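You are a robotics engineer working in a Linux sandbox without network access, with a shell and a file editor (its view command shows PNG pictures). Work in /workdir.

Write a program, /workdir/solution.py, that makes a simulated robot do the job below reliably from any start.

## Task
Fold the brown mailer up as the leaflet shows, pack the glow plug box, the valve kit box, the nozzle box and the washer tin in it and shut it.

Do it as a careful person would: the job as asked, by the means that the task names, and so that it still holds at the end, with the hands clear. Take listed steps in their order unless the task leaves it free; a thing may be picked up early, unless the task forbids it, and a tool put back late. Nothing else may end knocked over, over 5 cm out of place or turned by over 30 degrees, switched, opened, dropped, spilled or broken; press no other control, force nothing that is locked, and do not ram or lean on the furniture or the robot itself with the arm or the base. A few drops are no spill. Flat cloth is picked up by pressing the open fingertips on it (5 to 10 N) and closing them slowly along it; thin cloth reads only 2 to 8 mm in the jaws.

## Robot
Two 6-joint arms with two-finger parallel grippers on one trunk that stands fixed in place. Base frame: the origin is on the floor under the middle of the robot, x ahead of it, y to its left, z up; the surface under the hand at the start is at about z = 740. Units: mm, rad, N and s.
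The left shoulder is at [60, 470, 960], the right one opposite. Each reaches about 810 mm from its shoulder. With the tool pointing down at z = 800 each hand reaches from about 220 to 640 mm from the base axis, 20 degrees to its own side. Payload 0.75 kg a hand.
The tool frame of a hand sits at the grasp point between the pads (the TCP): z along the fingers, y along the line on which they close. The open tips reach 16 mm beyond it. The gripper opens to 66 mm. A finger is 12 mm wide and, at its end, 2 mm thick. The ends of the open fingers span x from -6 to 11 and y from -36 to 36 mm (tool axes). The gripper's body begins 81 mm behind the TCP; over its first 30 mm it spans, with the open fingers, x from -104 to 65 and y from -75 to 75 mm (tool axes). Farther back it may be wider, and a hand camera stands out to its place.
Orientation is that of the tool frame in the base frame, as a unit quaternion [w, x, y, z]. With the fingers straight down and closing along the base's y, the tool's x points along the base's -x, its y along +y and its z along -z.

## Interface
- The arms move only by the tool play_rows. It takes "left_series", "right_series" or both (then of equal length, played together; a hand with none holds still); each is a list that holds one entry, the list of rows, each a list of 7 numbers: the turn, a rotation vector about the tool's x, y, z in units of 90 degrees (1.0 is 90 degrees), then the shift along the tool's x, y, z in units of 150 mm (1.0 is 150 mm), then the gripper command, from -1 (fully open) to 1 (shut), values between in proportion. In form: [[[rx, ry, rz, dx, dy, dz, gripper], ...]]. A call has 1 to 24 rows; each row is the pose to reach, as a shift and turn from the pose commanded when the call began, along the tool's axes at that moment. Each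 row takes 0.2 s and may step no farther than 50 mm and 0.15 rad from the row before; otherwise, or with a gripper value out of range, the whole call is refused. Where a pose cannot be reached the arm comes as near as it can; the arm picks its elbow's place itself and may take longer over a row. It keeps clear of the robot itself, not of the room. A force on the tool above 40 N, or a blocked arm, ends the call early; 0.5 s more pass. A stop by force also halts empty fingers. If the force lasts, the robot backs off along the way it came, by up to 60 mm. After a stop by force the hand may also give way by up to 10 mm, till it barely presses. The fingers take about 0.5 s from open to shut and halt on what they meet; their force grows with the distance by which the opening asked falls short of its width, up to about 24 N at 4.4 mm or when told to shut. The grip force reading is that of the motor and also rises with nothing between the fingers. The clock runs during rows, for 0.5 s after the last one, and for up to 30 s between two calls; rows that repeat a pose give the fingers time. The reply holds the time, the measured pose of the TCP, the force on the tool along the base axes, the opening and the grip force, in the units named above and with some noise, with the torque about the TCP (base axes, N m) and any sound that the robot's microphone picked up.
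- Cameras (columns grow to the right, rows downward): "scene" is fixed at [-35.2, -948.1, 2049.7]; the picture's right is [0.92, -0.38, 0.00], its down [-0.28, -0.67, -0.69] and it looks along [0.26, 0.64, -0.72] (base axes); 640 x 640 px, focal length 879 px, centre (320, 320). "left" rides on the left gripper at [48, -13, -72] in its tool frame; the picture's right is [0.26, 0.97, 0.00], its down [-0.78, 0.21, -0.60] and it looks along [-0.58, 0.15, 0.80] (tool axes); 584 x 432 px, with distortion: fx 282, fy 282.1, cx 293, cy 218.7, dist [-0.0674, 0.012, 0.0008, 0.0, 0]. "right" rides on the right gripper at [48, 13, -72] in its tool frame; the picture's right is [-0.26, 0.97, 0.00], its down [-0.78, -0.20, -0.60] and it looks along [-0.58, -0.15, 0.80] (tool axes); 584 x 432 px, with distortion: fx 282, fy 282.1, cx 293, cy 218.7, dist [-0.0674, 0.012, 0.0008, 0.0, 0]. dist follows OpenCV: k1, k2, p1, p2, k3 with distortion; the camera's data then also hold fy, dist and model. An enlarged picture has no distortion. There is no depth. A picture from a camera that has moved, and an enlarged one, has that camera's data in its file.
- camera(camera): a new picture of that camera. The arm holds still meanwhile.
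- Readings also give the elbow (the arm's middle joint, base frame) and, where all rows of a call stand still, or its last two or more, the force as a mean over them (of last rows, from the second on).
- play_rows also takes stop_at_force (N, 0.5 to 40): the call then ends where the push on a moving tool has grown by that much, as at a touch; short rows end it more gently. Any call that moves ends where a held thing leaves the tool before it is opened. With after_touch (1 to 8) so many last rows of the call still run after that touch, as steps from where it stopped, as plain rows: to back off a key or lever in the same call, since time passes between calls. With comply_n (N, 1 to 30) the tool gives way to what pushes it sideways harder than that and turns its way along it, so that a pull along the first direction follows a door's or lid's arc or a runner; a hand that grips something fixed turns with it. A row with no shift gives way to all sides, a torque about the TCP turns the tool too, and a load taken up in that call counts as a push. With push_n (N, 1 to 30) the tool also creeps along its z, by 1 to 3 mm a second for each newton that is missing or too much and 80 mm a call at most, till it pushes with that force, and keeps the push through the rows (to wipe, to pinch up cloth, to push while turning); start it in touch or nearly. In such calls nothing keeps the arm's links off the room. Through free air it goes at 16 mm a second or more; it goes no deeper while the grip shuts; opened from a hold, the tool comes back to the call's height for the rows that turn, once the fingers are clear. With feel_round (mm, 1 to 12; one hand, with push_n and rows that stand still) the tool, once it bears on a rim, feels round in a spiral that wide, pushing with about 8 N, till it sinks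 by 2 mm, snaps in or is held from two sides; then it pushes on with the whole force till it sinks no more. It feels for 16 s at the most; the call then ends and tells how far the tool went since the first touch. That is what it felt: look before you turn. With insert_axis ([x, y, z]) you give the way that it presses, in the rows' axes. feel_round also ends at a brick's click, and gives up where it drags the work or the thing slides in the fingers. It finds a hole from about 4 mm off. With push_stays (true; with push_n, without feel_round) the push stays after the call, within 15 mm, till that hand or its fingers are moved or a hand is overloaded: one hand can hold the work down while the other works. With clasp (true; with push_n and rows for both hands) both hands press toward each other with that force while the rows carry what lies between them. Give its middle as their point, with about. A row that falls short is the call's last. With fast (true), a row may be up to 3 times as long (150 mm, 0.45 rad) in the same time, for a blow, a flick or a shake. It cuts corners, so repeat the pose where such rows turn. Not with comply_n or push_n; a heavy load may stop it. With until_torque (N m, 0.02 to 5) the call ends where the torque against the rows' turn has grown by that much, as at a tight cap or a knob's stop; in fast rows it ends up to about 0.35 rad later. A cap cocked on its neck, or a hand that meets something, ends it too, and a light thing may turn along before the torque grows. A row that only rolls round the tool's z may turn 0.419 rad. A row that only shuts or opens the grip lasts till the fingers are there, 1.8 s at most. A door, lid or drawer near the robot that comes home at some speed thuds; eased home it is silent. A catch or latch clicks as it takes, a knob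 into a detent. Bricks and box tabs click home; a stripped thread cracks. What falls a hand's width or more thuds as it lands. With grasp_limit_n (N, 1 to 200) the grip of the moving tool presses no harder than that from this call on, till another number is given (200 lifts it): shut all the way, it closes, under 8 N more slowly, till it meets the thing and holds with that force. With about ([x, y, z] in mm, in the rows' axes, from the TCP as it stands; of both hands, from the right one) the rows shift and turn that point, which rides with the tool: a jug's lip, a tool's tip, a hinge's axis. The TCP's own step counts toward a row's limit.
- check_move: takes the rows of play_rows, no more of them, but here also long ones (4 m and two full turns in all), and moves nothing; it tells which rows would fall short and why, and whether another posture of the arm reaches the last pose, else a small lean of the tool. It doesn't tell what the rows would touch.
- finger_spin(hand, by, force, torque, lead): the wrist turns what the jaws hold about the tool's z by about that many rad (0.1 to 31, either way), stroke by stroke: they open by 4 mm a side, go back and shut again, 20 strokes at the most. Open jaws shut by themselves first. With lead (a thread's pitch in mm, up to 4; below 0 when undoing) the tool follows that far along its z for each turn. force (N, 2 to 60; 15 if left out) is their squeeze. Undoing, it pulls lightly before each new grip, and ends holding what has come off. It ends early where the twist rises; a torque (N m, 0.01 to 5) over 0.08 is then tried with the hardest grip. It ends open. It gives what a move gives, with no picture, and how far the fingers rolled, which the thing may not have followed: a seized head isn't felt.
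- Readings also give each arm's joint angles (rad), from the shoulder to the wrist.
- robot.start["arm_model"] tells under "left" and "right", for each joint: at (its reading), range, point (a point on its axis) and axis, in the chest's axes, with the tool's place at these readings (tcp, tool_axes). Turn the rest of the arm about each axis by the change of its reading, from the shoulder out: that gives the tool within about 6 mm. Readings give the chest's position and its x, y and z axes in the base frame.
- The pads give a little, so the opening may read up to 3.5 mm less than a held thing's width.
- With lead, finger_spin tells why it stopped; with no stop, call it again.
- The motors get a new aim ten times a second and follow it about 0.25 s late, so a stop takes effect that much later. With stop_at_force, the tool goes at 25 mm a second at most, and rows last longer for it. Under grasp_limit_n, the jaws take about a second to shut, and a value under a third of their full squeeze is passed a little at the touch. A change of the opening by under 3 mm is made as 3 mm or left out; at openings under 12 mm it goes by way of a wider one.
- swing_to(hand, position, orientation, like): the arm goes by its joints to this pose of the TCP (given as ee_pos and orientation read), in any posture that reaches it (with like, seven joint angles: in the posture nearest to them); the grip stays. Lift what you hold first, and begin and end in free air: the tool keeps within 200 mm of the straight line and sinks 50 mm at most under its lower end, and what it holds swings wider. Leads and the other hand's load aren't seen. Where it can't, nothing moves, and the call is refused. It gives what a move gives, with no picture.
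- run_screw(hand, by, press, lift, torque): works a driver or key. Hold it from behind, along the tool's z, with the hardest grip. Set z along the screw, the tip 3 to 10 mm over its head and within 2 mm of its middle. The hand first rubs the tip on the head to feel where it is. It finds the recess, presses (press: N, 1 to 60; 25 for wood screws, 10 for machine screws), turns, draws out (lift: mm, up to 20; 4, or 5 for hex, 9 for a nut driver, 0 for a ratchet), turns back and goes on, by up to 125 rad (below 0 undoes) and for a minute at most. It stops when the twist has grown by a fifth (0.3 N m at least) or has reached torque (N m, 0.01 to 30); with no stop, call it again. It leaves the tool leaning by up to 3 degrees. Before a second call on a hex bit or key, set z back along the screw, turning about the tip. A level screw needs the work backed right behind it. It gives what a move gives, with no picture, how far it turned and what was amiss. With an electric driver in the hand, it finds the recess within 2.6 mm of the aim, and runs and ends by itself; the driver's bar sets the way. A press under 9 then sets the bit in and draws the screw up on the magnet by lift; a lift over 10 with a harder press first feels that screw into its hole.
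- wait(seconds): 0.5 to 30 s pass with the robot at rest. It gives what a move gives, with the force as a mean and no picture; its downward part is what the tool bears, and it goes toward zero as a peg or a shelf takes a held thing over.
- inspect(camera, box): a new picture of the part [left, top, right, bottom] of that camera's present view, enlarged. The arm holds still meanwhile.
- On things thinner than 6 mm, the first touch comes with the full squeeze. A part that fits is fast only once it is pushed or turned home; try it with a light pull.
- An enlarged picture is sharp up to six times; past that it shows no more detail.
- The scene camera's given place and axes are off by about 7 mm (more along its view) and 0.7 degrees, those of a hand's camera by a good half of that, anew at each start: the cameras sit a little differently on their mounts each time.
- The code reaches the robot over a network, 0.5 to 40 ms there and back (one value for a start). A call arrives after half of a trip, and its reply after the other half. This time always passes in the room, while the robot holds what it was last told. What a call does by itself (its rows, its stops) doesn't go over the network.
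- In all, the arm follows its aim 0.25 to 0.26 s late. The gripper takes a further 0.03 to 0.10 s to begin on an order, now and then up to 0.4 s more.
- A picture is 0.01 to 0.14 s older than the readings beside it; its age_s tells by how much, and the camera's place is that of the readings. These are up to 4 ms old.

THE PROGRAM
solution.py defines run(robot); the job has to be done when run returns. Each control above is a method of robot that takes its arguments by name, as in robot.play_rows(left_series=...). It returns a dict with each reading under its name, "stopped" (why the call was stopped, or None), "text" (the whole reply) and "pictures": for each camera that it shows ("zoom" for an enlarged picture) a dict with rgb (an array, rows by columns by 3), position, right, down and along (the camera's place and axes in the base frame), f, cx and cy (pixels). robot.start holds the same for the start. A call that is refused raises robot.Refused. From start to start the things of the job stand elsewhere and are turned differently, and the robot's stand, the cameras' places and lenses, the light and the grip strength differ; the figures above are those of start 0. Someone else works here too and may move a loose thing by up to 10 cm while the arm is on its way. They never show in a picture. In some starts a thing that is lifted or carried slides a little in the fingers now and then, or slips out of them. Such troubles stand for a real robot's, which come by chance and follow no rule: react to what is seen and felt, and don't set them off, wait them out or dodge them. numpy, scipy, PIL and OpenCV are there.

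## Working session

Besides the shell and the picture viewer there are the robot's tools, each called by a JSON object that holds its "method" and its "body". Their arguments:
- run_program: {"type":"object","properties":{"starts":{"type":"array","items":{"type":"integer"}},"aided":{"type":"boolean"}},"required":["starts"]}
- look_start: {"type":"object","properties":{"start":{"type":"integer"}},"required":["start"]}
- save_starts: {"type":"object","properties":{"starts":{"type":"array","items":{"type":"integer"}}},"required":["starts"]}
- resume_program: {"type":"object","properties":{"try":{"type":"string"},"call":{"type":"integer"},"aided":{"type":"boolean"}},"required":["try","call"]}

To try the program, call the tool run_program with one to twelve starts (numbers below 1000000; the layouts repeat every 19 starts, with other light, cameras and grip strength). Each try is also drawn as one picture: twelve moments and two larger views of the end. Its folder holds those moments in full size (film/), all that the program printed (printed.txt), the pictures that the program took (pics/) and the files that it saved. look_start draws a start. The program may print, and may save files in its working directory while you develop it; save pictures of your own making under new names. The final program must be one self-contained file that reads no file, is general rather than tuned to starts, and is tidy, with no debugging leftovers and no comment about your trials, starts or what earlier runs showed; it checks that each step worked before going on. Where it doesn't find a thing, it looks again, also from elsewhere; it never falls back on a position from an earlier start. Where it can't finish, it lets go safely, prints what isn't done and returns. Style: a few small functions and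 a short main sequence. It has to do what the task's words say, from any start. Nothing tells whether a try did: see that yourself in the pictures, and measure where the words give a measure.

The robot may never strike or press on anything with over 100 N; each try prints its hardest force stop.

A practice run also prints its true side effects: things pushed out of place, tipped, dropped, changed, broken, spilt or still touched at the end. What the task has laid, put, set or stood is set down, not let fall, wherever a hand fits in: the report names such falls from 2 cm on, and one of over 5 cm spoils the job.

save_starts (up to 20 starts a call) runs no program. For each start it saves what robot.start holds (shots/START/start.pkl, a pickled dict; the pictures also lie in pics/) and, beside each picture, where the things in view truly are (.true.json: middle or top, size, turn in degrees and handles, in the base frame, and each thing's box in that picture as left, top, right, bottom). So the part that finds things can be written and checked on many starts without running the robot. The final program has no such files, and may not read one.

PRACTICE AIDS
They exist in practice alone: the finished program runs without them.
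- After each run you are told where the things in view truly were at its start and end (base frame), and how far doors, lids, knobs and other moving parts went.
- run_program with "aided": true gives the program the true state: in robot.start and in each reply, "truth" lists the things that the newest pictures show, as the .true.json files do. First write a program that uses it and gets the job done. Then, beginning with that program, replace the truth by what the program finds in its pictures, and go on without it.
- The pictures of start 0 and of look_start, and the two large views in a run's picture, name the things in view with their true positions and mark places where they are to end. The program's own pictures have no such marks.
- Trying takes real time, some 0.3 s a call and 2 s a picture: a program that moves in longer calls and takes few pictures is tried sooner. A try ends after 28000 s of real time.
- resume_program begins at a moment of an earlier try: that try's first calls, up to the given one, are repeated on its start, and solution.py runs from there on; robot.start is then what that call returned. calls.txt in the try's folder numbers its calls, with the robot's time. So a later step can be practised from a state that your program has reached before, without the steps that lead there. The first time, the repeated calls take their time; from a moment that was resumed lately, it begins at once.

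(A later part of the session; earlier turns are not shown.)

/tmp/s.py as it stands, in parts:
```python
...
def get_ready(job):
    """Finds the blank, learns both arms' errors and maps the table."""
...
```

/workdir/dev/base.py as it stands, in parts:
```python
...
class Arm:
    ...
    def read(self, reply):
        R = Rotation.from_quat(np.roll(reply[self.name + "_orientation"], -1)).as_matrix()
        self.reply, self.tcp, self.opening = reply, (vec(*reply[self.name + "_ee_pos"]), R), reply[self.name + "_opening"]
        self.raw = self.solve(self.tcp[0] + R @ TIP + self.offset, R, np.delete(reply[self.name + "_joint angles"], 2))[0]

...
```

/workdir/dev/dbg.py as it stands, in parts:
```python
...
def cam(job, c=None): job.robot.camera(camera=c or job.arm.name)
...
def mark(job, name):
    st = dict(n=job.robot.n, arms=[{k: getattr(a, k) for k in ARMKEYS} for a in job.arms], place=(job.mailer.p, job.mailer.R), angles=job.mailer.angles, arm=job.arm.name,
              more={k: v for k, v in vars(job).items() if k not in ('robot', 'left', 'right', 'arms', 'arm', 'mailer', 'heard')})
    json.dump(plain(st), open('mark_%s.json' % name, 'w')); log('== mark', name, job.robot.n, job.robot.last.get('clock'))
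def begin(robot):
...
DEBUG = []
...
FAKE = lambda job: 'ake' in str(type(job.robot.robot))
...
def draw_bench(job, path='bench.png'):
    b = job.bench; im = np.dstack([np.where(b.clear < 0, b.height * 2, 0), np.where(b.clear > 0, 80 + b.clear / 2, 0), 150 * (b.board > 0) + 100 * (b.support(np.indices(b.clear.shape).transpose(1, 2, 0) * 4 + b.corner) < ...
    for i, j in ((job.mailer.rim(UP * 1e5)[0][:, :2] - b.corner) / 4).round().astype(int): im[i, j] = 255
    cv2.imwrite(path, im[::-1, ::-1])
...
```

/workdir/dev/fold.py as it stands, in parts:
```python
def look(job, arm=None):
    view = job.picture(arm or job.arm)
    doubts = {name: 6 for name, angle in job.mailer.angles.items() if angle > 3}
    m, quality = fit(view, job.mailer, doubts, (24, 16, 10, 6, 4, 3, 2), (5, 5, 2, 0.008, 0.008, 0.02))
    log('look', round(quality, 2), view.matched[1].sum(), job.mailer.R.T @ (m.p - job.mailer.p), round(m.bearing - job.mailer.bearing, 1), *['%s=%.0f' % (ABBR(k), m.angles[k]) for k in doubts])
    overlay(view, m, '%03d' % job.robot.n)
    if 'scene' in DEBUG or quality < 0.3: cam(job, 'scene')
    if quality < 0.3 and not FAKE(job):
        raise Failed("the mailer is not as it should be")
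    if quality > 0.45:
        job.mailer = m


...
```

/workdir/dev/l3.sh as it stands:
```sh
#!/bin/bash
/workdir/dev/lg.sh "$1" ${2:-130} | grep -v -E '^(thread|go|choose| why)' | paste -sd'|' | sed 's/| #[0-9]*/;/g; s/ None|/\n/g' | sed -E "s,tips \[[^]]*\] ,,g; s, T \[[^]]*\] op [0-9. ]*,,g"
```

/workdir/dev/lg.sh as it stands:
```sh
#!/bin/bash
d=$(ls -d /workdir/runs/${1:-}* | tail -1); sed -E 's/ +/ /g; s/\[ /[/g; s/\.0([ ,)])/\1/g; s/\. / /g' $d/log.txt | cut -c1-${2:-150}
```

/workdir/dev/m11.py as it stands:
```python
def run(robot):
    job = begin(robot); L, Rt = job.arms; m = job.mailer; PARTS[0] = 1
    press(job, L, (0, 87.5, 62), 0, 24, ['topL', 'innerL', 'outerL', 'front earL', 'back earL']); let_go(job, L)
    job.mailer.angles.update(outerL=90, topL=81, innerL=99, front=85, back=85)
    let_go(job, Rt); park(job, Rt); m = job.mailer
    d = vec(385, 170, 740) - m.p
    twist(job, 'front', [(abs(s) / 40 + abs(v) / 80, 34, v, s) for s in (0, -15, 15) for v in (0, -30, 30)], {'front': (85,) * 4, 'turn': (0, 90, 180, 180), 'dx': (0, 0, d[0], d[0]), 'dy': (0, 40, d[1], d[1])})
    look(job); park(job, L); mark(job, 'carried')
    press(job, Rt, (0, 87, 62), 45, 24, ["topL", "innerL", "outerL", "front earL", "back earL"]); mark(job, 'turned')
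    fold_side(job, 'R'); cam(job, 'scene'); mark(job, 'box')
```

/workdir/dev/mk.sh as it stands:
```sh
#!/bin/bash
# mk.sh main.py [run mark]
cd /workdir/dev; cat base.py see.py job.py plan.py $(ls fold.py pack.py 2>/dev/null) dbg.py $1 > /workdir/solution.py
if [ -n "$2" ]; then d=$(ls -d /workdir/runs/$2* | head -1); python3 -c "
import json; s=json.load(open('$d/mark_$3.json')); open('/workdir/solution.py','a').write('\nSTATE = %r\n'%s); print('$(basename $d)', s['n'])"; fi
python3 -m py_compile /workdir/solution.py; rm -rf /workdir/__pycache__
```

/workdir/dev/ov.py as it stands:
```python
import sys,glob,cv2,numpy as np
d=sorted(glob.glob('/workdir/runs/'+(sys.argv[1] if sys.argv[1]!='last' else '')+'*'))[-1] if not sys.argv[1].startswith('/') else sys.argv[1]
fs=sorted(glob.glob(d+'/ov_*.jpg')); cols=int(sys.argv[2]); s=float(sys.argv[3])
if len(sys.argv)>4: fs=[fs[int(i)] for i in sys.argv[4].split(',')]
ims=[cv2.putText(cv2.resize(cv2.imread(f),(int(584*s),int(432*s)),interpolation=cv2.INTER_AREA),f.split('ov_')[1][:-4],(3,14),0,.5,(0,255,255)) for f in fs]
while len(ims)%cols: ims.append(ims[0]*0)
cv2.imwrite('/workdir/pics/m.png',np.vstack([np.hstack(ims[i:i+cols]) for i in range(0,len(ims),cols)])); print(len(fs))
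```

{"method": "resume_program", "body": {"try": "064_start0", "call": 315, "aided": true}}

```text
start 0: the program crashed; ended at 734 s after 21 calls; force stops 0; side effects: none; picture: runs/067_start0/film.png
truly, at the start (base frame, mm): brown mailer middle [368.0, 226.0, 741.0], turned -86.0 degrees; glow plug box middle [544.0, -130.0, 762.0], turned -83.0 degrees; brown mailer inside top [372.0, 227.0, 743.0], turned -86.0 degrees; valve kit box middle [478.0, -105.0, 761.0], turned -83.0 degrees; nozzle box middle [362.0, -106.0, 762.0], turned -89.0 degrees; washer tin middle [418.0, -182.0, 761.0], turned -86.0 degrees; spares board middle [452.0, -137.0, 746.0], turned -86.0 degrees; blue cloth middle [396.0, -345.0, 758.0], its own corners [[513.0, -305.0, 751.0], [476.0, -386.0, 741.0], [299.0, -335.0, 741.0], [396.0, -254.0, 748.0]], 26% lying open; brown mailer right front ear middle [294.0, 108.0, 741.0], turned to -0.0 degrees (shut 90.0, open 0.0); brown mailer right outer wall middle [376.0, 104.0, 741.0], turned to -0.0 degrees (shut 90.0, open 0.0); brown mailer right wall top middle [378.0, 72.0, 741.0], turned to 0.0 degrees (shut 90.0, open 0.0); brown mailer front wall middle [285.0, 221.0, 741.0], turned to 0.0 degrees (shut 90.0, open 0.0); brown mailer right inner wall middle [380.0, 40.0, 741.0], turned to 0.0 degrees (shut 90.0, open 0.0); brown mailer right back ear middle [456.0, 118.0, 741.0], turned to 0.0 degrees (shut 90.0, open 0.0); brown mailer back wall middle [451.0, 232.0, 741.0], turned to -0.0 degrees (shut 90.0, open 0.0); brown mailer left front ear middle [279.0, 335.0, 741.0], turned to -0.0 degrees (shut 90.0, open 0.0)
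truly, at the end (base frame, mm): brown mailer middle [400.0, 173.0, 741.0], turned 60.0 degrees; glow plug box middle [544.0, -130.0, 762.0], turned -83.0 degrees; brown mailer inside top [397.0, 175.0, 743.0], turned 60.0 degrees; valve kit box middle [478.0, -105.0, 761.0], turned -83.0 degrees; nozzle box middle [362.0, -106.0, 762.0], turned -89.0 degrees; washer tin middle [418.0, -182.0, 761.0], turned -86.0 degrees; brown mailer front wall middle [448.0, 146.0, 770.0], turned to 88.0 degrees (shut 90.0, open 0.0); brown mailer lid middle [350.0, 202.0, 852.0], turned to -0.5 degrees (shut 90.0, open 0.0); brown mailer left wall top middle [355.0, 95.0, 800.0], turned to 84.8 degrees (shut 90.0, open 0.0); brown mailer left front ear middle [383.0, 80.0, 770.0], turned to 89.4 degrees (shut 90.0, open 0.0); brown mailer left inner wall middle [357.0, 98.0, 772.0], turned to 94.5 degrees (shut 90.0, open 0.0); brown mailer tuck flap middle [347.0, 204.0, 930.0], turned to 1.1 degrees (shut 90.0, open 0.0); brown mailer left outer wall middle [354.0, 92.0, 771.0], turned to 89.5 degrees (shut 90.0, open 0.0); brown mailer right front ear middle [505.0, 244.0, 769.0], turned to -0.8 degrees (shut 90.0, open 0.0); brown mailer back wall middle [353.0, 201.0, 771.0], turned to 88.0 degrees (shut 90.0, open 0.0); brown mailer left back ear middle [328.0, 111.0, 770.0], turned to 89.4 degrees (shut 90.0, open 0.0)
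truly, parts that move: brown mailer right front ear turns from 90 (shut) to 0 (open) degrees: -0 at the start, -0.8 to -0 on the way, -0.8 at the end; brown mailer right outer wall turns from 90 (shut) to 0 (open) degrees: -0 at the start, -0 to -0 on the way, 0 at the end; brown mailer right wall top turns from 90 (shut) to 0 (open) degrees: 0 at the start, -0.3 to 0 on the way, -0.3 at the end; brown mailer front wall turns from 90 (shut) to 0 (open) degrees: 0 at the start, 0 to 88 on the way, 88 at the end; brown mailer right inner wall turns from 90 (shut) to 0 (open) degrees: 0 at the start, 0 to 0.4 on the way, 0.2 at the end; brown mailer right back ear turns from 90 (shut) to 0 (open) degrees: 0 at the start, -0.9 to 0 on the way, -0.9 at the end; brown mailer back wall turns from 90 (shut) to 0 (open) degrees: -0 at the start, -0 to 88 on the way, 88 at the end; brown mailer left front ear turns from 90 (shut) to 0 (open) degrees: -0 at the start, -0 to 89.5 on the way, 89.4 at the end
Traceback (most recent call last):
  File "solution.py", line 1059, in run
    look(job); park(job, L); mark(job, 'carried')
    ~~~~^^^^^
  File "solution.py", line 707, in look
    raise Failed("the mailer is not as it should be")
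<run_path>.Failed: the mailer is not as it should be
```

```bash
cd /workdir/dev; ./l3.sh | tail -5; ls ../runs/067_start0 ../runs/067_start0/pics; python3 ov.py last 2 0.9
```

```text
 #316 LWT=73 x=402 y=200 z=742 yaw=-31; LIW=106|look 0.6 143 [-3.6 -1.1 2.2] -1 F=84 B=82 FE=90 BE=92 O=89 T=90 I=90; LOW=90 LFE=90 LBE=90| TXT 320 702.1 ['heard: click, click'] None; LWT=80 LIW=99; LWT=85; LIW=94 FW=88 BW=88|look 0.83 50 [-0.6 2.3 0.2] 0.5 F=85 B=85 FE=90 BE=92 O=90 T=81 I=99; tilt=3|gripped 2.1; y=211 z=746 yaw=99; x=399 y=175 yaw=150|[85 180 -4.2 -26.5]; z=741 tilt=0|look 0.18 11 [-0 -1.3 0.3] -0.1 F=85 B=85 FE=90 BE=92 O=90 T=81 I=99
../runs/067_start0:
calls.txt
film
film.png
log.txt
ov_318.jpg
ov_326.jpg
ov_335.jpg
pics
printed.txt
solution.py

../runs/067_start0/pics:
381_zoom.json
381_zoom.png
384_left.json
384_left.png
392_left.json
392_left.png
402_left.json
402_left.png
403_scene.json
403_scene.png
3
```

View /workdir/pics/m.png

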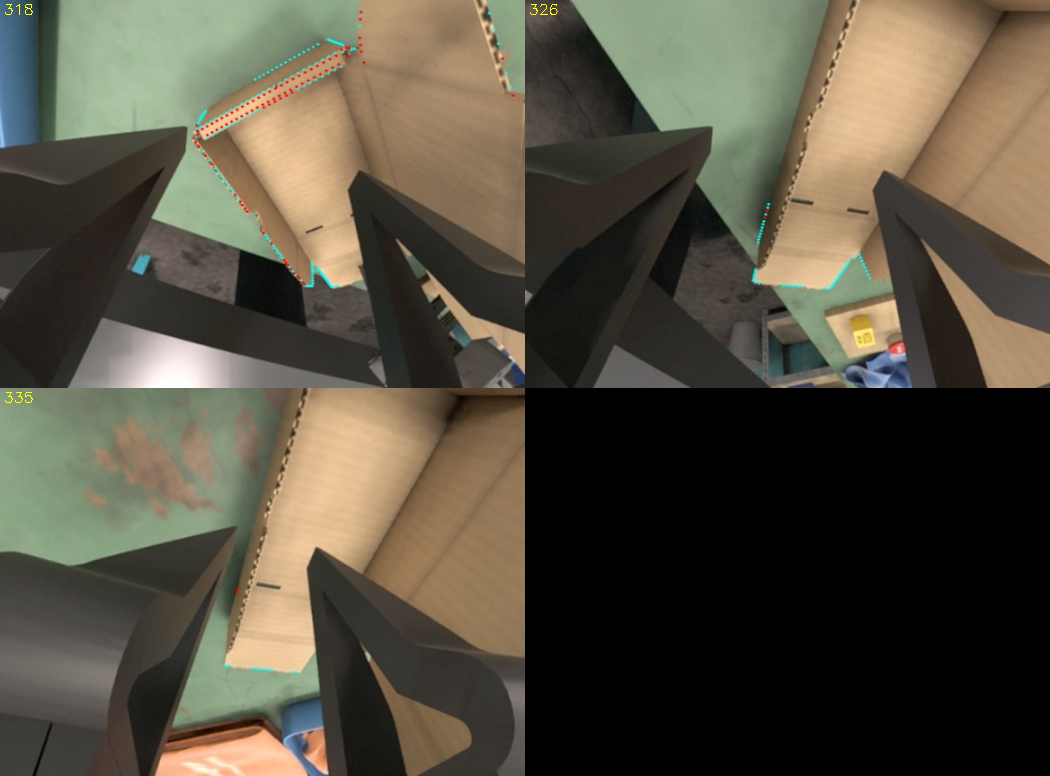

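```bash
cd /workdir/dev; python3 - <<'E'
s=open('fold.py').read()
s=s.replace("""    if 'scene' in DEBUG or quality < 0.3: cam(job, 'scene')
    if quality < 0.3 and not FAKE(job):""","""    if 'scene' in DEBUG: cam(job, 'scene')
    if quality < 0.25 and len(view.matched[0]) > 60 and not FAKE(job):""")
open('fold.py','w').write(s)
E
./mk.sh m11.py 064 so
```

```text
064_start0 315
```

{"method": "resume_program", "body": {"try": "064_start0", "call": 315, "aided": true}}

```text
start 0: the program crashed; ended at 850 s after 62 calls; force stops 0; side effects: mailer left dust is still touched; mailer left roll is still touched; picture: runs/068_start0/film.png
truly, at the start (base frame, mm): brown mailer middle [368.0, 226.0, 741.0], turned -86.0 degrees; glow plug box middle [544.0, -130.0, 762.0], turned -83.0 degrees; brown mailer inside top [372.0, 227.0, 743.0], turned -86.0 degrees; valve kit box middle [478.0, -105.0, 761.0], turned -83.0 degrees; nozzle box middle [362.0, -106.0, 762.0], turned -89.0 degrees; washer tin middle [418.0, -182.0, 761.0], turned -86.0 degrees; spares board middle [452.0, -137.0, 746.0], turned -86.0 degrees; blue cloth middle [396.0, -345.0, 758.0], its own corners [[513.0, -305.0, 751.0], [476.0, -386.0, 741.0], [299.0, -335.0, 741.0], [396.0, -254.0, 748.0]], 26% lying open; brown mailer right front ear middle [294.0, 108.0, 741.0], turned to -0.0 degrees (shut 90.0, open 0.0); brown mailer right outer wall middle [376.0, 104.0, 741.0], turned to -0.0 degrees (shut 90.0, open 0.0); brown mailer right wall top middle [378.0, 72.0, 741.0], turned to 0.0 degrees (shut 90.0, open 0.0); brown mailer front wall middle [285.0, 221.0, 741.0], turned to 0.0 degrees (shut 90.0, open 0.0); brown mailer right inner wall middle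 [380.0, 40.0, 741.0], turned to 0.0 degrees (shut 90.0, open 0.0); brown mailer right back ear middle [456.0, 118.0, 741.0], turned to 0.0 degrees (shut 90.0, open 0.0); brown mailer back wall middle [451.0, 232.0, 741.0], turned to -0.0 degrees (shut 90.0, open 0.0); brown mailer left front ear middle [279.0, 335.0, 741.0], turned to -0.0 degrees (shut 90.0, open 0.0)
truly, at the end (base frame, mm): brown mailer middle [395.0, 175.0, 743.0], turned 63.0 degrees; glow plug box middle [544.0, -130.0, 762.0], turned -83.0 degrees; brown mailer inside top [391.0, 176.0, 744.0], turned 63.0 degrees; valve kit box middle [478.0, -105.0, 761.0], turned -83.0 degrees; nozzle box middle [362.0, -106.0, 762.0], turned -89.0 degrees; washer tin middle [418.0, -182.0, 761.0], turned -86.0 degrees; brown mailer left wall top middle [354.0, 94.0, 799.0], turned to 94.2 degrees (shut 90.0, open 0.0); brown mailer left outer wall middle [352.0, 91.0, 771.0], turned to 90.3 degrees (shut 90.0, open 0.0); brown mailer left inner wall middle [355.0, 97.0, 771.0], turned to 85.6 degrees (shut 90.0, open 0.0); brown mailer left back ear middle [326.0, 108.0, 770.0], turned to 90.1 degrees (shut 90.0, open 0.0); brown mailer left front ear middle [382.0, 80.0, 770.0], turned to 89.8 degrees (shut 90.0, open 0.0); brown mailer left lid wing middle [296.0, 107.0, 852.0], turned to -0.2 degrees (shut 90.0, open 0.0); brown mailer right front ear middle [495.0, 250.0, 772.0], turned to -0.8 degrees (shut 90.0, open 0.0); brown mailer lid middle [343.0, 199.0, 853.0], turned to -0.9 degrees (shut 90.0, open 0.0); brown mailer back wall middle [346.0, 199.0, 772.0], turned to 88.8 degrees (shut 90.0, open 0.0); brown mailer front wall middle [444.0, 149.0, 771.0], turned to 88.1 degrees (shut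 90.0, open 0.0)
truly, parts that move: brown mailer right front ear turns from 90 (shut) to 0 (open) degrees: -0 at the start, -0.8 to -0 on the way, -0.8 at the end; brown mailer right outer wall turns from 90 (shut) to 0 (open) degrees: -0 at the start, -4 to 0.1 on the way, 0 at the end; brown mailer right wall top turns from 90 (shut) to 0 (open) degrees: 0 at the start, -0.3 to 3.6 on the way, 1.3 at the end; brown mailer front wall turns from 90 (shut) to 0 (open) degrees: 0 at the start, 0 to 88.1 on the way, 88.1 at the end; brown mailer right inner wall turns from 90 (shut) to 0 (open) degrees: 0 at the start, 0 to 70.4 on the way, 33.4 at the end; brown mailer right back ear turns from 90 (shut) to 0 (open) degrees: 0 at the start, -0.9 to 100.5 on the way, 56.1 at the end; brown mailer back wall turns from 90 (shut) to 0 (open) degrees: -0 at the start, -0 to 88.8 on the way, 88.8 at the end; brown mailer left front ear turns from 90 (shut) to 0 (open) degrees: -0 at the start, -0 to 90.1 on the way, 89.8 at the end
Traceback (most recent call last):
  File "solution.py", line 1061, in run
    fold_side(job, 'R'); cam(job, 'scene'); mark(job, 'box')
    ~~~~~~~~~^^^^^^^^^^
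  File "solution.py", line 934, in fold_side
    sweep(job, ear + side, [(0, (42, 38), s * v)], {ear + side: (-12, 160)}, 0.5); job.mailer.angles[ear + side] = 88
    ~~~~~^^^^^^^^^^^^^^^^^^^^^^^^^^^^^^^^^^^^^^^^^^^^^^^^^^^^^^^^^^^^^^^^^^^^^^^^
  File "solution.py", line 882, in sweep
    job.move(arm, pose(0, 4, 70), (), (), (), pose(0, 4), step=12)
    ~~~~~~~~^^^^^^^^^^^^^^^^^^^^^^^^^^^^^^^^^^^^^^^^^^^^^^^^^^^^^^
  File "solution.py", line 176, in move
    rows = self.trace(arm, ways, step)
  File "solution.py", line 153, in trace
    raise Failed(f"the {arm.name} hand cannot reach {np.round(p1)}")
<run_path>.Failed: the left hand cannot reach [521. 207. 812.]
```

```bash
cd /workdir/dev; ./l3.sh | sed -E 's/ F=8[0-9] B=[^|;]*//g'
```

```text
 #316 LWT=73 x=402 y=200 z=742 yaw=-31; LIW=106|look 0.56 121 [-3.4 -1.2 2.3] -1; LOW=90 LFE=90 LBE=90| TXT 320 702.2 ['heard: click, click'] None; LWT=80 LIW=99; LWT=84; LIW=95 BW=88 FW=88|look 0.85 51 [-0.9 2.3 0.2] 0.6; tilt=3|gripped 2.1; y=212 z=746 yaw=99; x=399 y=176 yaw=150|[85 180 -4.4 -26.4]; z=741 tilt=0|look 0.2 12 [1.7 -1.6 0.4] 0.2|== mark carried 336 735.7|look 0.76 147 [-2.8 -1 -0.8] 0.5; LWT=91 LIW=90 z=745 tilt=2|== mark turned 342 755.3; LWT=95 LIW=86|look 0.25 15 [1.9 -0.7 0.1] -0.1; ROW=-2; RWT=3 ROW=-4|lifter [-0 0.5 2.3]|lifter [-0 -1.1 0.4]; RIW=18; ROW=-2 z=742; tilt=0|look 0.55 33 [0.3 3.1 -1 ] -0.2; y=173; RIW=70; RIW=33; ROW=-0|look 0.72 170 [-1.3 -0.6 0.1] 0.2; RBE=75; RBE=100 LLW=-4 x=395 yaw=153; RBE=56 LLW=-1 RLW=5|look 0.12 7 [1.5 0.1 0 ] 0.2
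```

```bash
cd /workdir/runs/068_start0; ls -l --time-style=full-iso . | awk '{print $7,$9}' | cut -c1-8,19-; cat printed.txt | head -5; cd /workdir/dev; ./lg.sh "" 250 | grep -E 'thread|choose'; python3 ov.py last 4 0.5; for r in 040 064 066 067; do ls -ld --time-style=full-iso ../runs/${r}_start0/{solution.py,calls.txt} | awk '{print $7,$8}'; done
```

```text
 
00:00:00 calls.txt
01:20:11 film
00:00:00 film.png
01:19:35 log.txt
01:15:46 mark_carried.json
01:16:09 mark_turned.json
01:14:43 ov_318.jpg
01:15:12 ov_326.jpg
01:15:44 ov_335.jpg
01:16:04 ov_340.jpg
01:16:27 ov_345.jpg
01:17:10 ov_356.jpg
01:18:14 ov_367.jpg
01:19:35 ov_377.jpg
01:19:35 pics
01:19:35 printed.txt
01:14:23 solution.py
Traceback (most recent call last):
thread 0.1 [(0, 1, 42, 46), (0, 1, 42, 46)]
choose 0.13 [34, 0, 0, -1]
thread 0.48 [(0.1, 40, 71, 166), (0.3, 40, 71, -179)]
choose 1.23 [50, -4, -90, 8]
choose 1.41 [50, -4, -90, 8]
thread 2.53 [(0.4, 39, -49, 1), (0, 39, -49, -14), (0, 49, -69, -29), (0, 27, -89, -59), (0.1, 27, -89, -74), (0.1, 39, -89, -74), (0.4, 27, -110, -89), (0.8, 39, -110, -89)]
thread 3.42 [(1, 28, 131, -14), (0.9, 28, -130, 16), (0.4, 28, -110, 31), (0.1, 28, -90, 46), (0, 28, -90, 46), (0, 28, -90, 46), (0, 28, -70, 46), (0, 40, -70, 46)]
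8
00:00:00.000000000 +0000
21:20:11.808621259 +0000
00:00:00.000000000 +0000
00:48:20.036319739 +0000
00:00:00.000000000 +0000
01:02:27.261946642 +0000
00:00:00.000000000 +0000
01:12:18.189361106 +0000
```

View /workdir/pics/m.png

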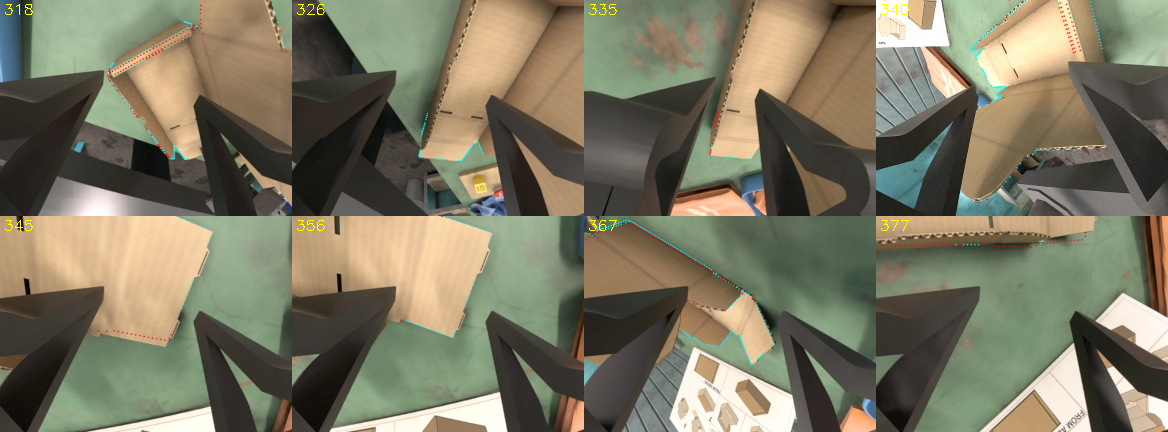

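```bash
cd /workdir/dev; cat > m12.py <<'E'
def run(robot):
    job = begin(robot)
    get_ready(job); draw_bench(job); mark(job, 'cal')
E
./mk.sh m12.py
```

```text
(no output)
```

{"method": "run_program", "body": {"starts": [4,5,7,11,12,13], "aided": true}}

```text
start 4: the program crashed; ended at 8 s after 9 calls; force stops 0; side effects: none; picture: runs/069_start4/film.png
truly, at the start (base frame, mm): brown mailer middle [379.0, 329.0, 741.0], turned -66.0 degrees; glow plug box middle [573.0, -12.0, 762.0], turned -74.0 degrees; brown mailer inside top [382.0, 330.0, 743.0], turned -66.0 degrees; valve kit box middle [504.0, 3.0, 761.0], turned -74.0 degrees; nozzle box middle [389.0, -14.0, 762.0], turned -80.0 degrees; washer tin middle [455.0, -81.0, 761.0], turned -77.0 degrees; brown mailer back wall middle [455.0, 362.0, 741.0], turned to -0.0 degrees (shut 90.0, open 0.0); brown mailer left back ear middle [408.0, 466.0, 741.0], turned to 0.0 degrees (shut 90.0, open 0.0); brown mailer lid middle [529.0, 395.0, 741.0], turned to -0.0 degrees (shut 90.0, open 0.0); brown mailer left lid wing middle [488.0, 490.0, 741.0], turned to 0.0 degrees (shut 90.0, open 0.0); brown mailer left outer wall middle [329.0, 441.0, 741.0], turned to -0.0 degrees (shut 90.0, open 0.0); brown mailer left wall top middle [316.0, 470.0, 741.0], turned to 0.0 degrees (shut 90.0, open 0.0); brown mailer right back ear middle [499.0, 258.0, 741.0], turned to 0.0 degrees (shut 90.0, open 0.0); spares board middle [483.0, -32.0, 746.0], turned -77.0 degrees; brown mailer left inner wall middle [303.0, 499.0, 741.0], turned to 0.0 degrees (shut 90.0, open 0.0); brown mailer front wall middle [303.0, 295.0, 741.0], turned to 0.0 degrees (shut 90.0, open 0.0)
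truly, at the end (base frame, mm): brown mailer middle [379.0, 329.0, 741.0], turned -66.0 degrees; glow plug box middle [573.0, -12.0, 762.0], turned -74.0 degrees; brown mailer inside top [382.0, 330.0, 743.0], turned -66.0 degrees; nozzle box middle [389.0, -14.0, 762.0], turned -80.0 degrees; washer tin middle [455.0, -81.0, 761.0], turned -77.0 degrees; brown mailer right front ear middle [350.0, 192.0, 741.0], turned to -0.0 degrees (shut 90.0, open 0.0); brown mailer right inner wall middle [454.0, 158.0, 741.0], turned to 0.0 degrees (shut 90.0, open 0.0); brown mailer right wall top middle [441.0, 187.0, 741.0], turned to 0.0 degrees (shut 90.0, open 0.0); brown mailer right outer wall middle [428.0, 217.0, 741.0], turned to -0.0 degrees (shut 90.0, open 0.0); brown mailer right back ear middle [499.0, 258.0, 741.0], turned to 0.0 degrees (shut 90.0, open 0.0); brown mailer front wall middle [303.0, 295.0, 741.0], turned to 0.0 degrees (shut 90.0, open 0.0); spares board middle [483.0, -32.0, 746.0], turned -77.0 degrees; brown mailer left outer wall middle [329.0, 441.0, 741.0], turned to -0.0 degrees (shut 90.0, open 0.0); brown mailer left wall top middle [316.0, 470.0, 741.0], turned to 0.0 degrees (shut 90.0, open 0.0); brown mailer left inner wall middle [303.0, 499.0, 741.0], turned to 0.0 degrees (shut 90.0, open 0.0); brown mailer left front ear middle [258.0, 400.0, 741.0], turned to -0.0 degrees (shut 90.0, open 0.0)
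truly, parts that move: brown mailer back wall turns from 90 (shut) to 0 (open) degrees: -0 at the start, -0 to -0 on the way, -0 at the end; brown mailer left back ear turns from 90 (shut) to 0 (open) degrees: 0 at the start, 0 to 0 on the way, 0 at the end; brown mailer lid turns from 90 (shut) to 0 (open) degrees: -0 at the start, -0 to -0 on the way, -0 at the end; brown mailer left lid wing turns from 90 (shut) to 0 (open) degrees: 0 at the start, 0 to 0 on the way, 0 at the end; brown mailer left outer wall turns from 90 (shut) to 0 (open) degrees: -0 at the start, -0 to -0 on the way, -0 at the end; brown mailer left wall top turns from 90 (shut) to 0 (open) degrees: 0 at the start, 0 to 0 on the way, 0 at the end; brown mailer right back ear turns from 90 (shut) to 0 (open) degrees: 0 at the start, 0 to 0 on the way, 0 at the end; brown mailer left inner wall turns from 90 (shut) to 0 (open) degrees: 0 at the start, 0 to 0 on the way, 0 at the end
Traceback (most recent call last):
  File "solution.py", line 1054, in run
    get_ready(job); draw_bench(job); mark(job, 'cal')
    ~~~~~~~~~^^^^^
  File "solution.py", line 579, in get_ready
    views, place = calibrate(job, job.right), job.mailer.p
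                   ~~~~~~~~~^^^^^^^^^^^^^^^^
  File "solution.py", line 525, in calibrate
    fit_lens(arm, [v.picture for v, _ in views])
    ~~~~~~~~^^^^^^^^^^^^^^^^^^^^^^^^^^^^^^^^^^^^
  File "solution.py", line 415, in fit_lens
    raise Failed(f"the {arm.name} fingers were not found in the picture")
<run_path>.Failed: the right fingers were not found in the picture

start 5: the program ran to its end; ended at 40 s after 33 calls; force stops 0; side effects: none; picture: runs/069_start5/film.png
truly, at the start (base frame, mm): brown mailer middle [372.0, 10.0, 741.0], turned -89.0 degrees; glow plug box middle [288.0, -296.0, 762.0], turned 87.0 degrees; brown mailer inside top [376.0, 10.0, 743.0], turned -89.0 degrees; valve kit box middle [348.0, -333.0, 761.0], turned 87.0 degrees; nozzle box middle [462.0, -354.0, 762.0], turned 81.0 degrees; washer tin middle [422.0, -269.0, 761.0], turned 84.0 degrees; brown mailer front wall middle [290.0, 8.0, 741.0], turned to 0.0 degrees (shut 90.0, open 0.0); brown mailer right front ear middle [293.0, -105.0, 741.0], turned to -0.0 degrees (shut 90.0, open 0.0); spares board middle [379.0, -306.0, 746.0], turned 84.0 degrees; blue cloth middle [291.0, -491.0, 758.0], its own corners [[414.0, -477.0, 751.0], [360.0, -548.0, 741.0], [197.0, -462.0, 741.0], [310.0, -402.0, 748.0]], 26% lying open; brown mailer right outer wall middle [375.0, -113.0, 741.0], turned to -0.0 degrees (shut 90.0, open 0.0); brown mailer left front ear middle [289.0, 122.0, 741.0], turned to -0.0 degrees (shut 90.0, open 0.0); brown mailer right wall top middle [375.0, -145.0, 741.0], turned to 0.0 degrees (shut 90.0, open 0.0); brown mailer left outer wall middle [370.0, 132.0, 741.0], turned to -0.0 degrees (shut 90.0, open 0.0); brown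 mailer back wall middle [456.0, 11.0, 741.0], turned to -0.0 degrees (shut 90.0, open 0.0); brown mailer right inner wall middle [376.0, -177.0, 741.0], turned to 0.0 degrees (shut 90.0, open 0.0)
truly, at the end (base frame, mm): brown mailer middle [372.0, 10.0, 741.0], turned -89.0 degrees; glow plug box middle [288.0, -296.0, 762.0], turned 87.0 degrees; brown mailer inside top [376.0, 10.0, 743.0], turned -89.0 degrees; valve kit box middle [348.0, -333.0, 761.0], turned 87.0 degrees; nozzle box middle [462.0, -354.0, 762.0], turned 81.0 degrees; washer tin middle [422.0, -269.0, 761.0], turned 84.0 degrees; blue cloth middle [291.0, -491.0, 758.0], its own corners [[414.0, -477.0, 751.0], [360.0, -548.0, 741.0], [197.0, -462.0, 741.0], [310.0, -402.0, 748.0]], 26% lying open; orange t-shirt middle [455.0, 443.0, 783.0], its own corners (two of the hem, then the upper outer ends) [[337.0, 459.0, 749.0], [496.0, 454.0, 745.0], [342.0, 341.0, 756.0], [389.0, 533.0, 749.0]], the middle of its top edge [573.0, 355.0, 746.0], 14% lying open; spares board middle [379.0, -306.0, 746.0], turned 84.0 degrees; laundry tray middle [461.0, 434.0, 762.0], turned -98.0 degrees; yellow peg middle [561.0, -439.0, 746.0], turned -3.0 degrees; brown mailer left inner wall middle [369.0, 196.0, 741.0], turned to 0.0 degrees (shut 90.0, open 0.0); red peg middle [568.0, -390.0, 746.0], turned -12.0 degrees; brown mailer right inner wall middle [376.0, -177.0, 741.0], turned to 0.0 degrees (shut 90.0, open 0.0); brown mailer left wall top middle [370.0, 165.0, 741.0], turned to 0.0 degrees (shut 90.0, open 0.0); brown mailer right wall top middle [375.0, -145.0, 741.0], turned to 0.0 degrees (shut 90.0, open 0.0)
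truly, parts that move: brown mailer front wall turns from 90 (shut) to 0 (open) degrees: 0 at the start, 0 to 0 on the way, 0 at the end; brown mailer right front ear turns from 90 (shut) to 0 (open) degrees: -0 at the start, -0 to -0 on the way, -0 at the end; brown mailer right outer wall turns from 90 (shut) to 0 (open) degrees: -0 at the start, -0 to -0 on the way, -0 at the end; brown mailer left front ear turns from 90 (shut) to 0 (open) degrees: -0 at the start, -0 to -0 on the way, -0 at the end; brown mailer right wall top turns from 90 (shut) to 0 (open) degrees: 0 at the start, 0 to 0 on the way, 0 at the end; brown mailer left outer wall turns from 90 (shut) to 0 (open) degrees: -0 at the start, -0 to -0 on the way, -0 at the end; brown mailer back wall turns from 90 (shut) to 0 (open) degrees: -0 at the start, -0 to -0 on the way, -0 at the end; brown mailer right inner wall turns from 90 (shut) to 0 (open) degrees: 0 at the start, 0 to 0 on the way, 0 at the end

start 7: the program ran to its end; ended at 39 s after 33 calls; force stops 0; side effects: none; picture: runs/069_start7/film.png
truly, at the start (base frame, mm): brown mailer middle [441.0, 225.0, 741.0], turned -52.0 degrees; glow plug box middle [612.0, -115.0, 762.0], turned -76.0 degrees; brown mailer inside top [444.0, 227.0, 743.0], turned -52.0 degrees; valve kit box middle [543.0, -98.0, 761.0], turned -76.0 degrees; nozzle box middle [428.0, -113.0, 762.0], turned -82.0 degrees; washer tin middle [492.0, -181.0, 761.0], turned -79.0 degrees; brown mailer front wall middle [376.0, 174.0, 741.0], turned to 0.0 degrees (shut 90.0, open 0.0); blue cloth middle [500.0, -338.0, 758.0], its own corners [[609.0, -280.0, 751.0], [585.0, -366.0, 741.0], [403.0, -345.0, 741.0], [485.0, -249.0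, 748.0]], 26% lying open; brown mailer right front ear middle [447.0, 85.0, 741.0], turned to -0.0 degrees (shut 90.0, open 0.0); brown mailer right outer wall middle [516.0, 128.0, 741.0], turned to -0.0 degrees (shut 90.0, open 0.0); brown mailer left front ear middle [307.0, 264.0, 741.0], turned to -0.0 degrees (shut 90.0, open 0.0); brown mailer right wall top middle [536.0, 103.0, 741.0], turned to 0.0 degrees (shut 90.0, open 0.0); brown mailer left outer wall middle [365.0, 321.0, 741.0], turned to -0.0 degrees (shut 90.0, open 0.0); brown mailer back wall middle [506.0, 276.0, 741.0], turned to -0.0 degrees (shut 90.0, open 0.0); brown mailer right inner wall middle [556.0, 78.0, 741.0], turned to 0.0 degrees (shut 90.0, open 0.0); brown mailer right back ear middle [575.0, 185.0, 741.0], turned to 0.0 degrees (shut 90.0, open 0.0)
truly, at the end (base frame, mm): brown mailer middle [441.0, 225.0, 741.0], turned -52.0 degrees; glow plug box middle [612.0, -115.0, 762.0], turned -76.0 degrees; brown mailer inside top [444.0, 227.0, 743.0], turned -52.0 degrees; valve kit box middle [543.0, -98.0, 761.0], turned -76.0 degrees; nozzle box middle [428.0, -113.0, 762.0], turned -82.0 degrees; washer tin middle [492.0, -181.0, 761.0], turned -79.0 degrees; orange t-shirt middle [312.0, 591.0, 783.0], its own corners (two of the hem, then the upper outer ends) [[197.0, 563.0, 749.0], [346.0, 616.0, 745.0], [244.0, 455.0, 756.0], [218.0, 651.0, 749.0]], the middle of its top edge [454.0, 552.0, 746.0], 14% lying open; brown mailer left inner wall middle [326.0, 372.0, 741.0], turned to 0.0 degrees (shut 90.0, open 0.0); brown mailer left wall top middle [346.0, 347.0, 741.0], turned to 0.0 degrees (shut 90.0, open 0.0); laundry tray middle [321.0, 585.0, 762.0], turned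 -76.0 degrees; brown mailer left outer wall middle [365.0, 321.0, 741.0], turned to -0.0 degrees (shut 90.0, open 0.0); brown mailer left back ear middle [435.0, 364.0, 741.0], turned to 0.0 degrees (shut 90.0, open 0.0); brown mailer left front ear middle [307.0, 264.0, 741.0], turned to -0.0 degrees (shut 90.0, open 0.0); blue cloth middle [500.0, -338.0, 758.0], its own corners [[609.0, -280.0, 751.0], [585.0, -366.0, 741.0], [403.0, -345.0, 741.0], [485.0, -249.0, 748.0]], 26% lying open; brown mailer left lid wing middle [507.0, 408.0, 741.0], turned to 0.0 degrees (shut 90.0, open 0.0); brown mailer back wall middle [506.0, 276.0, 741.0], turned to -0.0 degrees (shut 90.0, open 0.0)
truly, parts that move: brown mailer front wall turns from 90 (shut) to 0 (open) degrees: 0 at the start, 0 to 0 on the way, 0 at the end; brown mailer right front ear turns from 90 (shut) to 0 (open) degrees: -0 at the start, -0 to -0 on the way, -0 at the end; brown mailer right outer wall turns from 90 (shut) to 0 (open) degrees: -0 at the start, -0 to -0 on the way, -0 at the end; brown mailer left front ear turns from 90 (shut) to 0 (open) degrees: -0 at the start, -0 to -0 on the way, -0 at the end; brown mailer right wall top turns from 90 (shut) to 0 (open) degrees: 0 at the start, 0 to 0 on the way, 0 at the end; brown mailer left outer wall turns from 90 (shut) to 0 (open) degrees: -0 at the start, -0 to -0 on the way, -0 at the end; brown mailer back wall turns from 90 (shut) to 0 (open) degrees: -0 at the start, -0 to -0 on the way, -0 at the end; brown mailer right inner wall turns from 90 (shut) to 0 (open) degrees: 0 at the start, 0 to 0 on the way, 0 at the end

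start 11: the program ran to its end; ended at 42 s after 33 calls; force stops 0; side effects: none; picture: runs/069_start11/film.png
truly, at the start (base frame, mm): brown mailer middle [353.0, 149.0, 741.0], turned -78.0 degrees; glow plug box middle [563.0, -163.0, 762.0], turned -78.0 degrees; brown mailer inside top [357.0, 150.0, 743.0], turned -78.0 degrees; valve kit box middle [495.0, -143.0, 761.0], turned -78.0 degrees; nozzle box middle [379.0, -152.0, 762.0], turned -84.0 degrees; washer tin middle [441.0, -224.0, 761.0], turned -81.0 degrees; spares board middle [472.0, -177.0, 746.0], turned -81.0 degrees; brown mailer front wall middle [272.0, 132.0, 741.0], turned to 0.0 degrees (shut 90.0, open 0.0); brown mailer right outer wall middle [378.0, 29.0, 741.0], turned to -0.0 degrees (shut 90.0, open 0.0); brown mailer right front ear middle [297.0, 21.0, 741.0], turned to -0.0 degrees (shut 90.0, open 0.0); brown mailer back wall middle [434.0, 166.0, 741.0], turned to -0.0 degrees (shut 90.0, open 0.0); brown mailer right wall top middle [385.0, -3.0, 741.0], turned to 0.0 degrees (shut 90.0, open 0.0); brown mailer right inner wall middle [392.0, -34.0, 741.0], turned to 0.0 degrees (shut 90.0, open 0.0); blue cloth middle [428.0, -404.0, 758.0], its own corners [[543.0, -357.0, 751.0], [510.0, -441.0, 741.0], [330.0, -401.0, 741.0], [422.0, -313.0, 748.0]], 26% lying open; brown mailer right back ear middle [456.0, 55.0, 741.0], turned to 0.0 degrees (shut 90.0, open 0.0); brown mailer left front ear middle [250.0, 243.0, 741.0], turned to -0.0 degrees (shut 90.0, open 0.0)
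truly, at the end (base frame, mm): brown mailer middle [353.0, 149.0, 741.0], turned -78.0 degrees; glow plug box middle [563.0, -163.0, 762.0], turned -78.0 degrees; brown mailer inside top [357.0, 150.0, 743.0], turned -78.0 degrees; valve kit box middle [495.0, -143.0, 761.0], turned -78.0 degrees; nozzle box middle [379.0, -152.0, 762.0], turned -84.0 degrees; washer tin middle [441.0, -224.0, 761.0], turned -81.0 degrees; orange t-shirt middle [338.0, 540.0, 783.0], its own corners (two of the hem, then the upper outer ends) [[220.0, 524.0, 749.0], [374.0, 561.0, 745.0], [255.0, 412.0, 756.0], [250.0, 609.0, 749.0]], the middle of its top edge [474.0, 486.0, 746.0], 14% lying open; laundry tray middle [346.0, 533.0, 762.0], turned -82.0 degrees; blue cloth middle [428.0, -404.0, 758.0], its own corners [[543.0, -357.0, 751.0], [510.0, -441.0, 741.0], [330.0, -401.0, 741.0], [422.0, -313.0, 748.0]], 26% lying open; brown mailer left inner wall middle [314.0, 331.0, 741.0], turned to 0.0 degrees (shut 90.0, open 0.0); brown mailer left wall top middle [321.0, 300.0, 741.0], turned to 0.0 degrees (shut 90.0, open 0.0); brown mailer left outer wall middle [328.0, 269.0, 741.0], turned to -0.0 degrees (shut 90.0, open 0.0); brown mailer left back ear middle [409.0, 277.0, 741.0], turned to 0.0 degrees (shut 90.0, open 0.0); brown mailer left front ear middle [250.0, 243.0, 741.0], turned to -0.0 degrees (shut 90.0, open 0.0); brown mailer left lid wing middle [493.0, 284.0, 741.0], turned to 0.0 degrees (shut 90.0, open 0.0); brown mailer back wall middle [434.0, 166.0, 741.0], turned to -0.0 degrees (shut 90.0, open 0.0)
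truly, parts that move: brown mailer front wall turns from 90 (shut) to 0 (open) degrees: 0 at the start, 0 to 0 on the way, 0 at the end; brown mailer right outer wall turns from 90 (shut) to 0 (open) degrees: -0 at the start, -0 to -0 on the way, -0 at the end; brown mailer right front ear turns from 90 (shut) to 0 (open) degrees: -0 at the start, -0 to -0 on the way, -0 at the end; brown mailer back wall turns from 90 (shut) to 0 (open) degrees: -0 at the start, -0 to -0 on the way, -0 at the end; brown mailer right wall top turns from 90 (shut) to 0 (open) degrees: 0 at the start, 0 to 0 on the way, 0 at the end; brown mailer right inner wall turns from 90 (shut) to 0 (open) degrees: 0 at the start, 0 to 0 on the way, 0 at the end; brown mailer right back ear turns from 90 (shut) to 0 (open) degrees: 0 at the start, 0 to 0 on the way, 0 at the end; brown mailer left front ear turns from 90 (shut) to 0 (open) degrees: -0 at the start, -0 to -0 on the way, -0 at the end

start 12: the program ran to its end; ended at 40 s after 33 calls; force stops 0; side effects: none; picture: runs/069_start12/film.png
truly, at the start (base frame, mm): brown mailer middle [481.0, 341.0, 741.0], turned -149.0 degrees; glow plug box middle [539.0, -47.0, 762.0], turned -95.0 degrees; brown mailer inside top [483.0, 338.0, 743.0], turned -149.0 degrees; valve kit box middle [480.0, -9.0, 761.0], turned -95.0 degrees; nozzle box middle [366.0, 15.0, 762.0], turned -101.0 degrees; washer tin middle [404.0, -71.0, 761.0], turned -98.0 degrees; spares board middle [448.0, -35.0, 746.0], turned -98.0 degrees; brown mailer right wall top middle [348.0, 262.0, 741.0], turned to 0.0 degrees (shut 90.0, open 0.0); brown mailer right outer wall middle [376.0, 279.0, 741.0], turned to -0.0 degrees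 (shut 90.0, open 0.0); brown mailer right inner wall middle [320.0, 246.0, 741.0], turned to 0.0 degrees (shut 90.0, open 0.0); brown mailer right front ear middle [342.0, 354.0, 741.0], turned to -0.0 degrees (shut 90.0, open 0.0); brown mailer right back ear middle [425.0, 213.0, 741.0], turned to 0.0 degrees (shut 90.0, open 0.0); blue cloth middle [381.0, -291.0, 758.0], its own corners [[501.0, -259.0, 751.0], [458.0, -338.0, 741.0], [285.0, -276.0, 741.0], [387.0, -200.0, 748.0]], 26% lying open; brown mailer right lid wing middle [476.0, 147.0, 741.0], turned to 0.0 degrees (shut 90.0, open 0.0); brown mailer front wall middle [439.0, 412.0, 741.0], turned to 0.0 degrees (shut 90.0, open 0.0); brown mailer back wall middle [523.0, 270.0, 741.0], turned to -0.0 degrees (shut 90.0, open 0.0)
truly, at the end (base frame, mm): brown mailer middle [481.0, 341.0, 741.0], turned -149.0 degrees; glow plug box middle [539.0, -47.0, 762.0], turned -95.0 degrees; brown mailer inside top [483.0, 338.0, 743.0], turned -149.0 degrees; valve kit box middle [480.0, -9.0, 761.0], turned -95.0 degrees; nozzle box middle [366.0, 15.0, 762.0], turned -101.0 degrees; washer tin middle [404.0, -71.0, 761.0], turned -98.0 degrees; brown mailer right front ear middle [342.0, 354.0, 741.0], turned to -0.0 degrees (shut 90.0, open 0.0); blue cloth middle [381.0, -291.0, 758.0], its own corners [[501.0, -259.0, 751.0], [458.0, -338.0, 741.0], [285.0, -276.0, 741.0], [387.0, -200.0, 748.0]], 26% lying open; brown mailer front wall middle [439.0, 412.0, 741.0], turned to 0.0 degrees (shut 90.0, open 0.0); brown mailer right outer wall middle [376.0, 279.0, 741.0], turned to -0.0 degrees (shut 90.0, open 0.0); orange t-shirt middle [413.0, 656.0, 783.0], its own corners (two of the hem, then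 the upper outer ends) [[295.0, 656.0, 749.0], [452.0, 673.0, 745.0], [315.0, 540.0, 756.0], [335.0, 737.0, 749.0]], the middle of its top edge [542.0, 586.0, 746.0], 14% lying open; brown mailer right wall top middle [348.0, 262.0, 741.0], turned to 0.0 degrees (shut 90.0, open 0.0); brown mailer right inner wall middle [320.0, 246.0, 741.0], turned to 0.0 degrees (shut 90.0, open 0.0); laundry tray middle [420.0, 649.0, 762.0], turned -90.0 degrees; brown mailer left front ear middle [537.0, 469.0, 741.0], turned to -0.0 degrees (shut 90.0, open 0.0); brown mailer right back ear middle [425.0, 213.0, 741.0], turned to 0.0 degrees (shut 90.0, open 0.0)
truly, parts that move: brown mailer right wall top turns from 90 (shut) to 0 (open) degrees: 0 at the start, 0 to 0 on the way, 0 at the end; brown mailer right outer wall turns from 90 (shut) to 0 (open) degrees: -0 at the start, -0 to -0 on the way, -0 at the end; brown mailer right inner wall turns from 90 (shut) to 0 (open) degrees: 0 at the start, 0 to 0 on the way, 0 at the end; brown mailer right front ear turns from 90 (shut) to 0 (open) degrees: -0 at the start, -0 to -0 on the way, -0 at the end; brown mailer right back ear turns from 90 (shut) to 0 (open) degrees: 0 at the start, 0 to 0 on the way, 0 at the end; brown mailer right lid wing turns from 90 (shut) to 0 (open) degrees: 0 at the start, 0 to 0 on the way, 0 at the end; brown mailer front wall turns from 90 (shut) to 0 (open) degrees: 0 at the start, 0 to 0 on the way, 0 at the end; brown mailer back wall turns from 90 (shut) to 0 (open) degrees: -0 at the start, -0 to -0 on the way, -0 at the end

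start 13: the program ran to its end; ended at 33 s after 33 calls; force stops 0; side effects: none; picture: runs/069_start13/film.png
truly, at the start (base frame, mm): brown mailer middle [302.0, 328.0, 741.0], turned -80.0 degrees; glow plug box middle [524.0, -11.0, 762.0], turned -74.0 degrees; brown mailer inside top [306.0, 329.0, 743.0], turned -80.0 degrees; valve kit box middle [454.0, 4.0, 761.0], turned -74.0 degrees; nozzle box middle [340.0, -16.0, 762.0], turned -80.0 degrees; washer tin middle [407.0, -82.0, 761.0], turned -77.0 degrees; brown mailer back wall middle [384.0, 343.0, 741.0], turned to -0.0 degrees (shut 90.0, open 0.0); brown mailer lid middle [464.0, 357.0, 741.0], turned to -0.0 degrees (shut 90.0, open 0.0); brown mailer left back ear middle [363.0, 454.0, 741.0], turned to 0.0 degrees (shut 90.0, open 0.0); spares board middle [434.0, -32.0, 746.0], turned -77.0 degrees; brown mailer left lid wing middle [447.0, 458.0, 741.0], turned to 0.0 degrees (shut 90.0, open 0.0); brown mailer right back ear middle [402.0, 230.0, 741.0], turned to 0.0 degrees (shut 90.0, open 0.0); brown mailer right lid wing middle [483.0, 255.0, 741.0], turned to 0.0 degrees (shut 90.0, open 0.0); brown mailer tuck flap middle [541.0, 370.0, 741.0], turned to -0.0 degrees (shut 90.0, open 0.0); brown mailer left outer wall middle [281.0, 449.0, 741.0], turned to -0.0 degrees (shut 90.0, open 0.0); brown mailer right outer wall middle [323.0, 207.0, 741.0], turned to -0.0 degrees (shut 90.0, open 0.0)
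truly, at the end (base frame, mm): brown mailer middle [302.0, 328.0, 741.0], turned -80.0 degrees; glow plug box middle [524.0, -11.0, 762.0], turned -74.0 degrees; brown mailer inside top [306.0, 329.0, 743.0], turned -80.0 degrees; valve kit box middle [454.0, 4.0, 761.0], turned -74.0 degrees; nozzle box middle [340.0, -16.0, 762.0], turned -80.0 degrees; washer tin middle [407.0, -82.0, 761.0], turned -77.0 degrees; brown mailer left outer wall middle [281.0, 449.0, 741.0], turned to -0.0 degrees (shut 90.0, open 0.0); brown mailer left wall top middle [275.0, 481.0, 741.0], turned to 0.0 degrees (shut 90.0, open 0.0); brown mailer left back ear middle [363.0, 454.0, 741.0], turned to 0.0 degrees (shut 90.0, open 0.0); brown mailer left inner wall middle [270.0, 512.0, 741.0], turned to 0.0 degrees (shut 90.0, open 0.0); brown mailer left front ear middle [202.0, 426.0, 741.0], turned to -0.0 degrees (shut 90.0, open 0.0); brown mailer back wall middle [384.0, 343.0, 741.0], turned to -0.0 degrees (shut 90.0, open 0.0); brown mailer left lid wing middle [447.0, 458.0, 741.0], turned to 0.0 degrees (shut 90.0, open 0.0); brown mailer front wall middle [221.0, 314.0, 741.0], turned to -0.0 degrees (shut 90.0, open 0.0); brown mailer lid middle [464.0, 357.0, 741.0], turned to -0.0 degrees (shut 90.0, open 0.0); orange t-shirt middle [293.0, 709.0, 783.0], its own corners (two of the hem, then the upper outer ends) [[176.0, 690.0, 749.0], [329.0, 732.0, 745.0], [214.0, 579.0, 756.0], [203.0, 777.0, 749.0]], the middle of its top edge [431.0, 660.0, 746.0], 14% lying open
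truly, parts that move: brown mailer back wall turns from 90 (shut) to 0 (open) degrees: -0 at the start, -0 to -0 on the way, -0 at the end; brown mailer lid turns from 90 (shut) to 0 (open) degrees: -0 at the start, -0 to -0 on the way, -0 at the end; brown mailer left back ear turns from 90 (shut) to 0 (open) degrees: 0 at the start, 0 to 0 on the way, 0 at the end; brown mailer left lid wing turns from 90 (shut) to 0 (open) degrees: 0 at the start, 0 to 0 on the way, 0 at the end; brown mailer right back ear turns from 90 (shut) to 0 (open) degrees: 0 at the start, 0 to 0 on the way, 0 at the end; brown mailer right lid wing turns from 90 (shut) to 0 (open) degrees: 0 at the start, 0 to 0 on the way, 0 at the end; brown mailer tuck flap turns from 90 (shut) to 0 (open) degrees: -0 at the start, -0 to -0 on the way, -0 at the end; brown mailer left outer wall turns from 90 (shut) to 0 (open) degrees: -0 at the start, -0 to -0 on the way, -0 at the end
```

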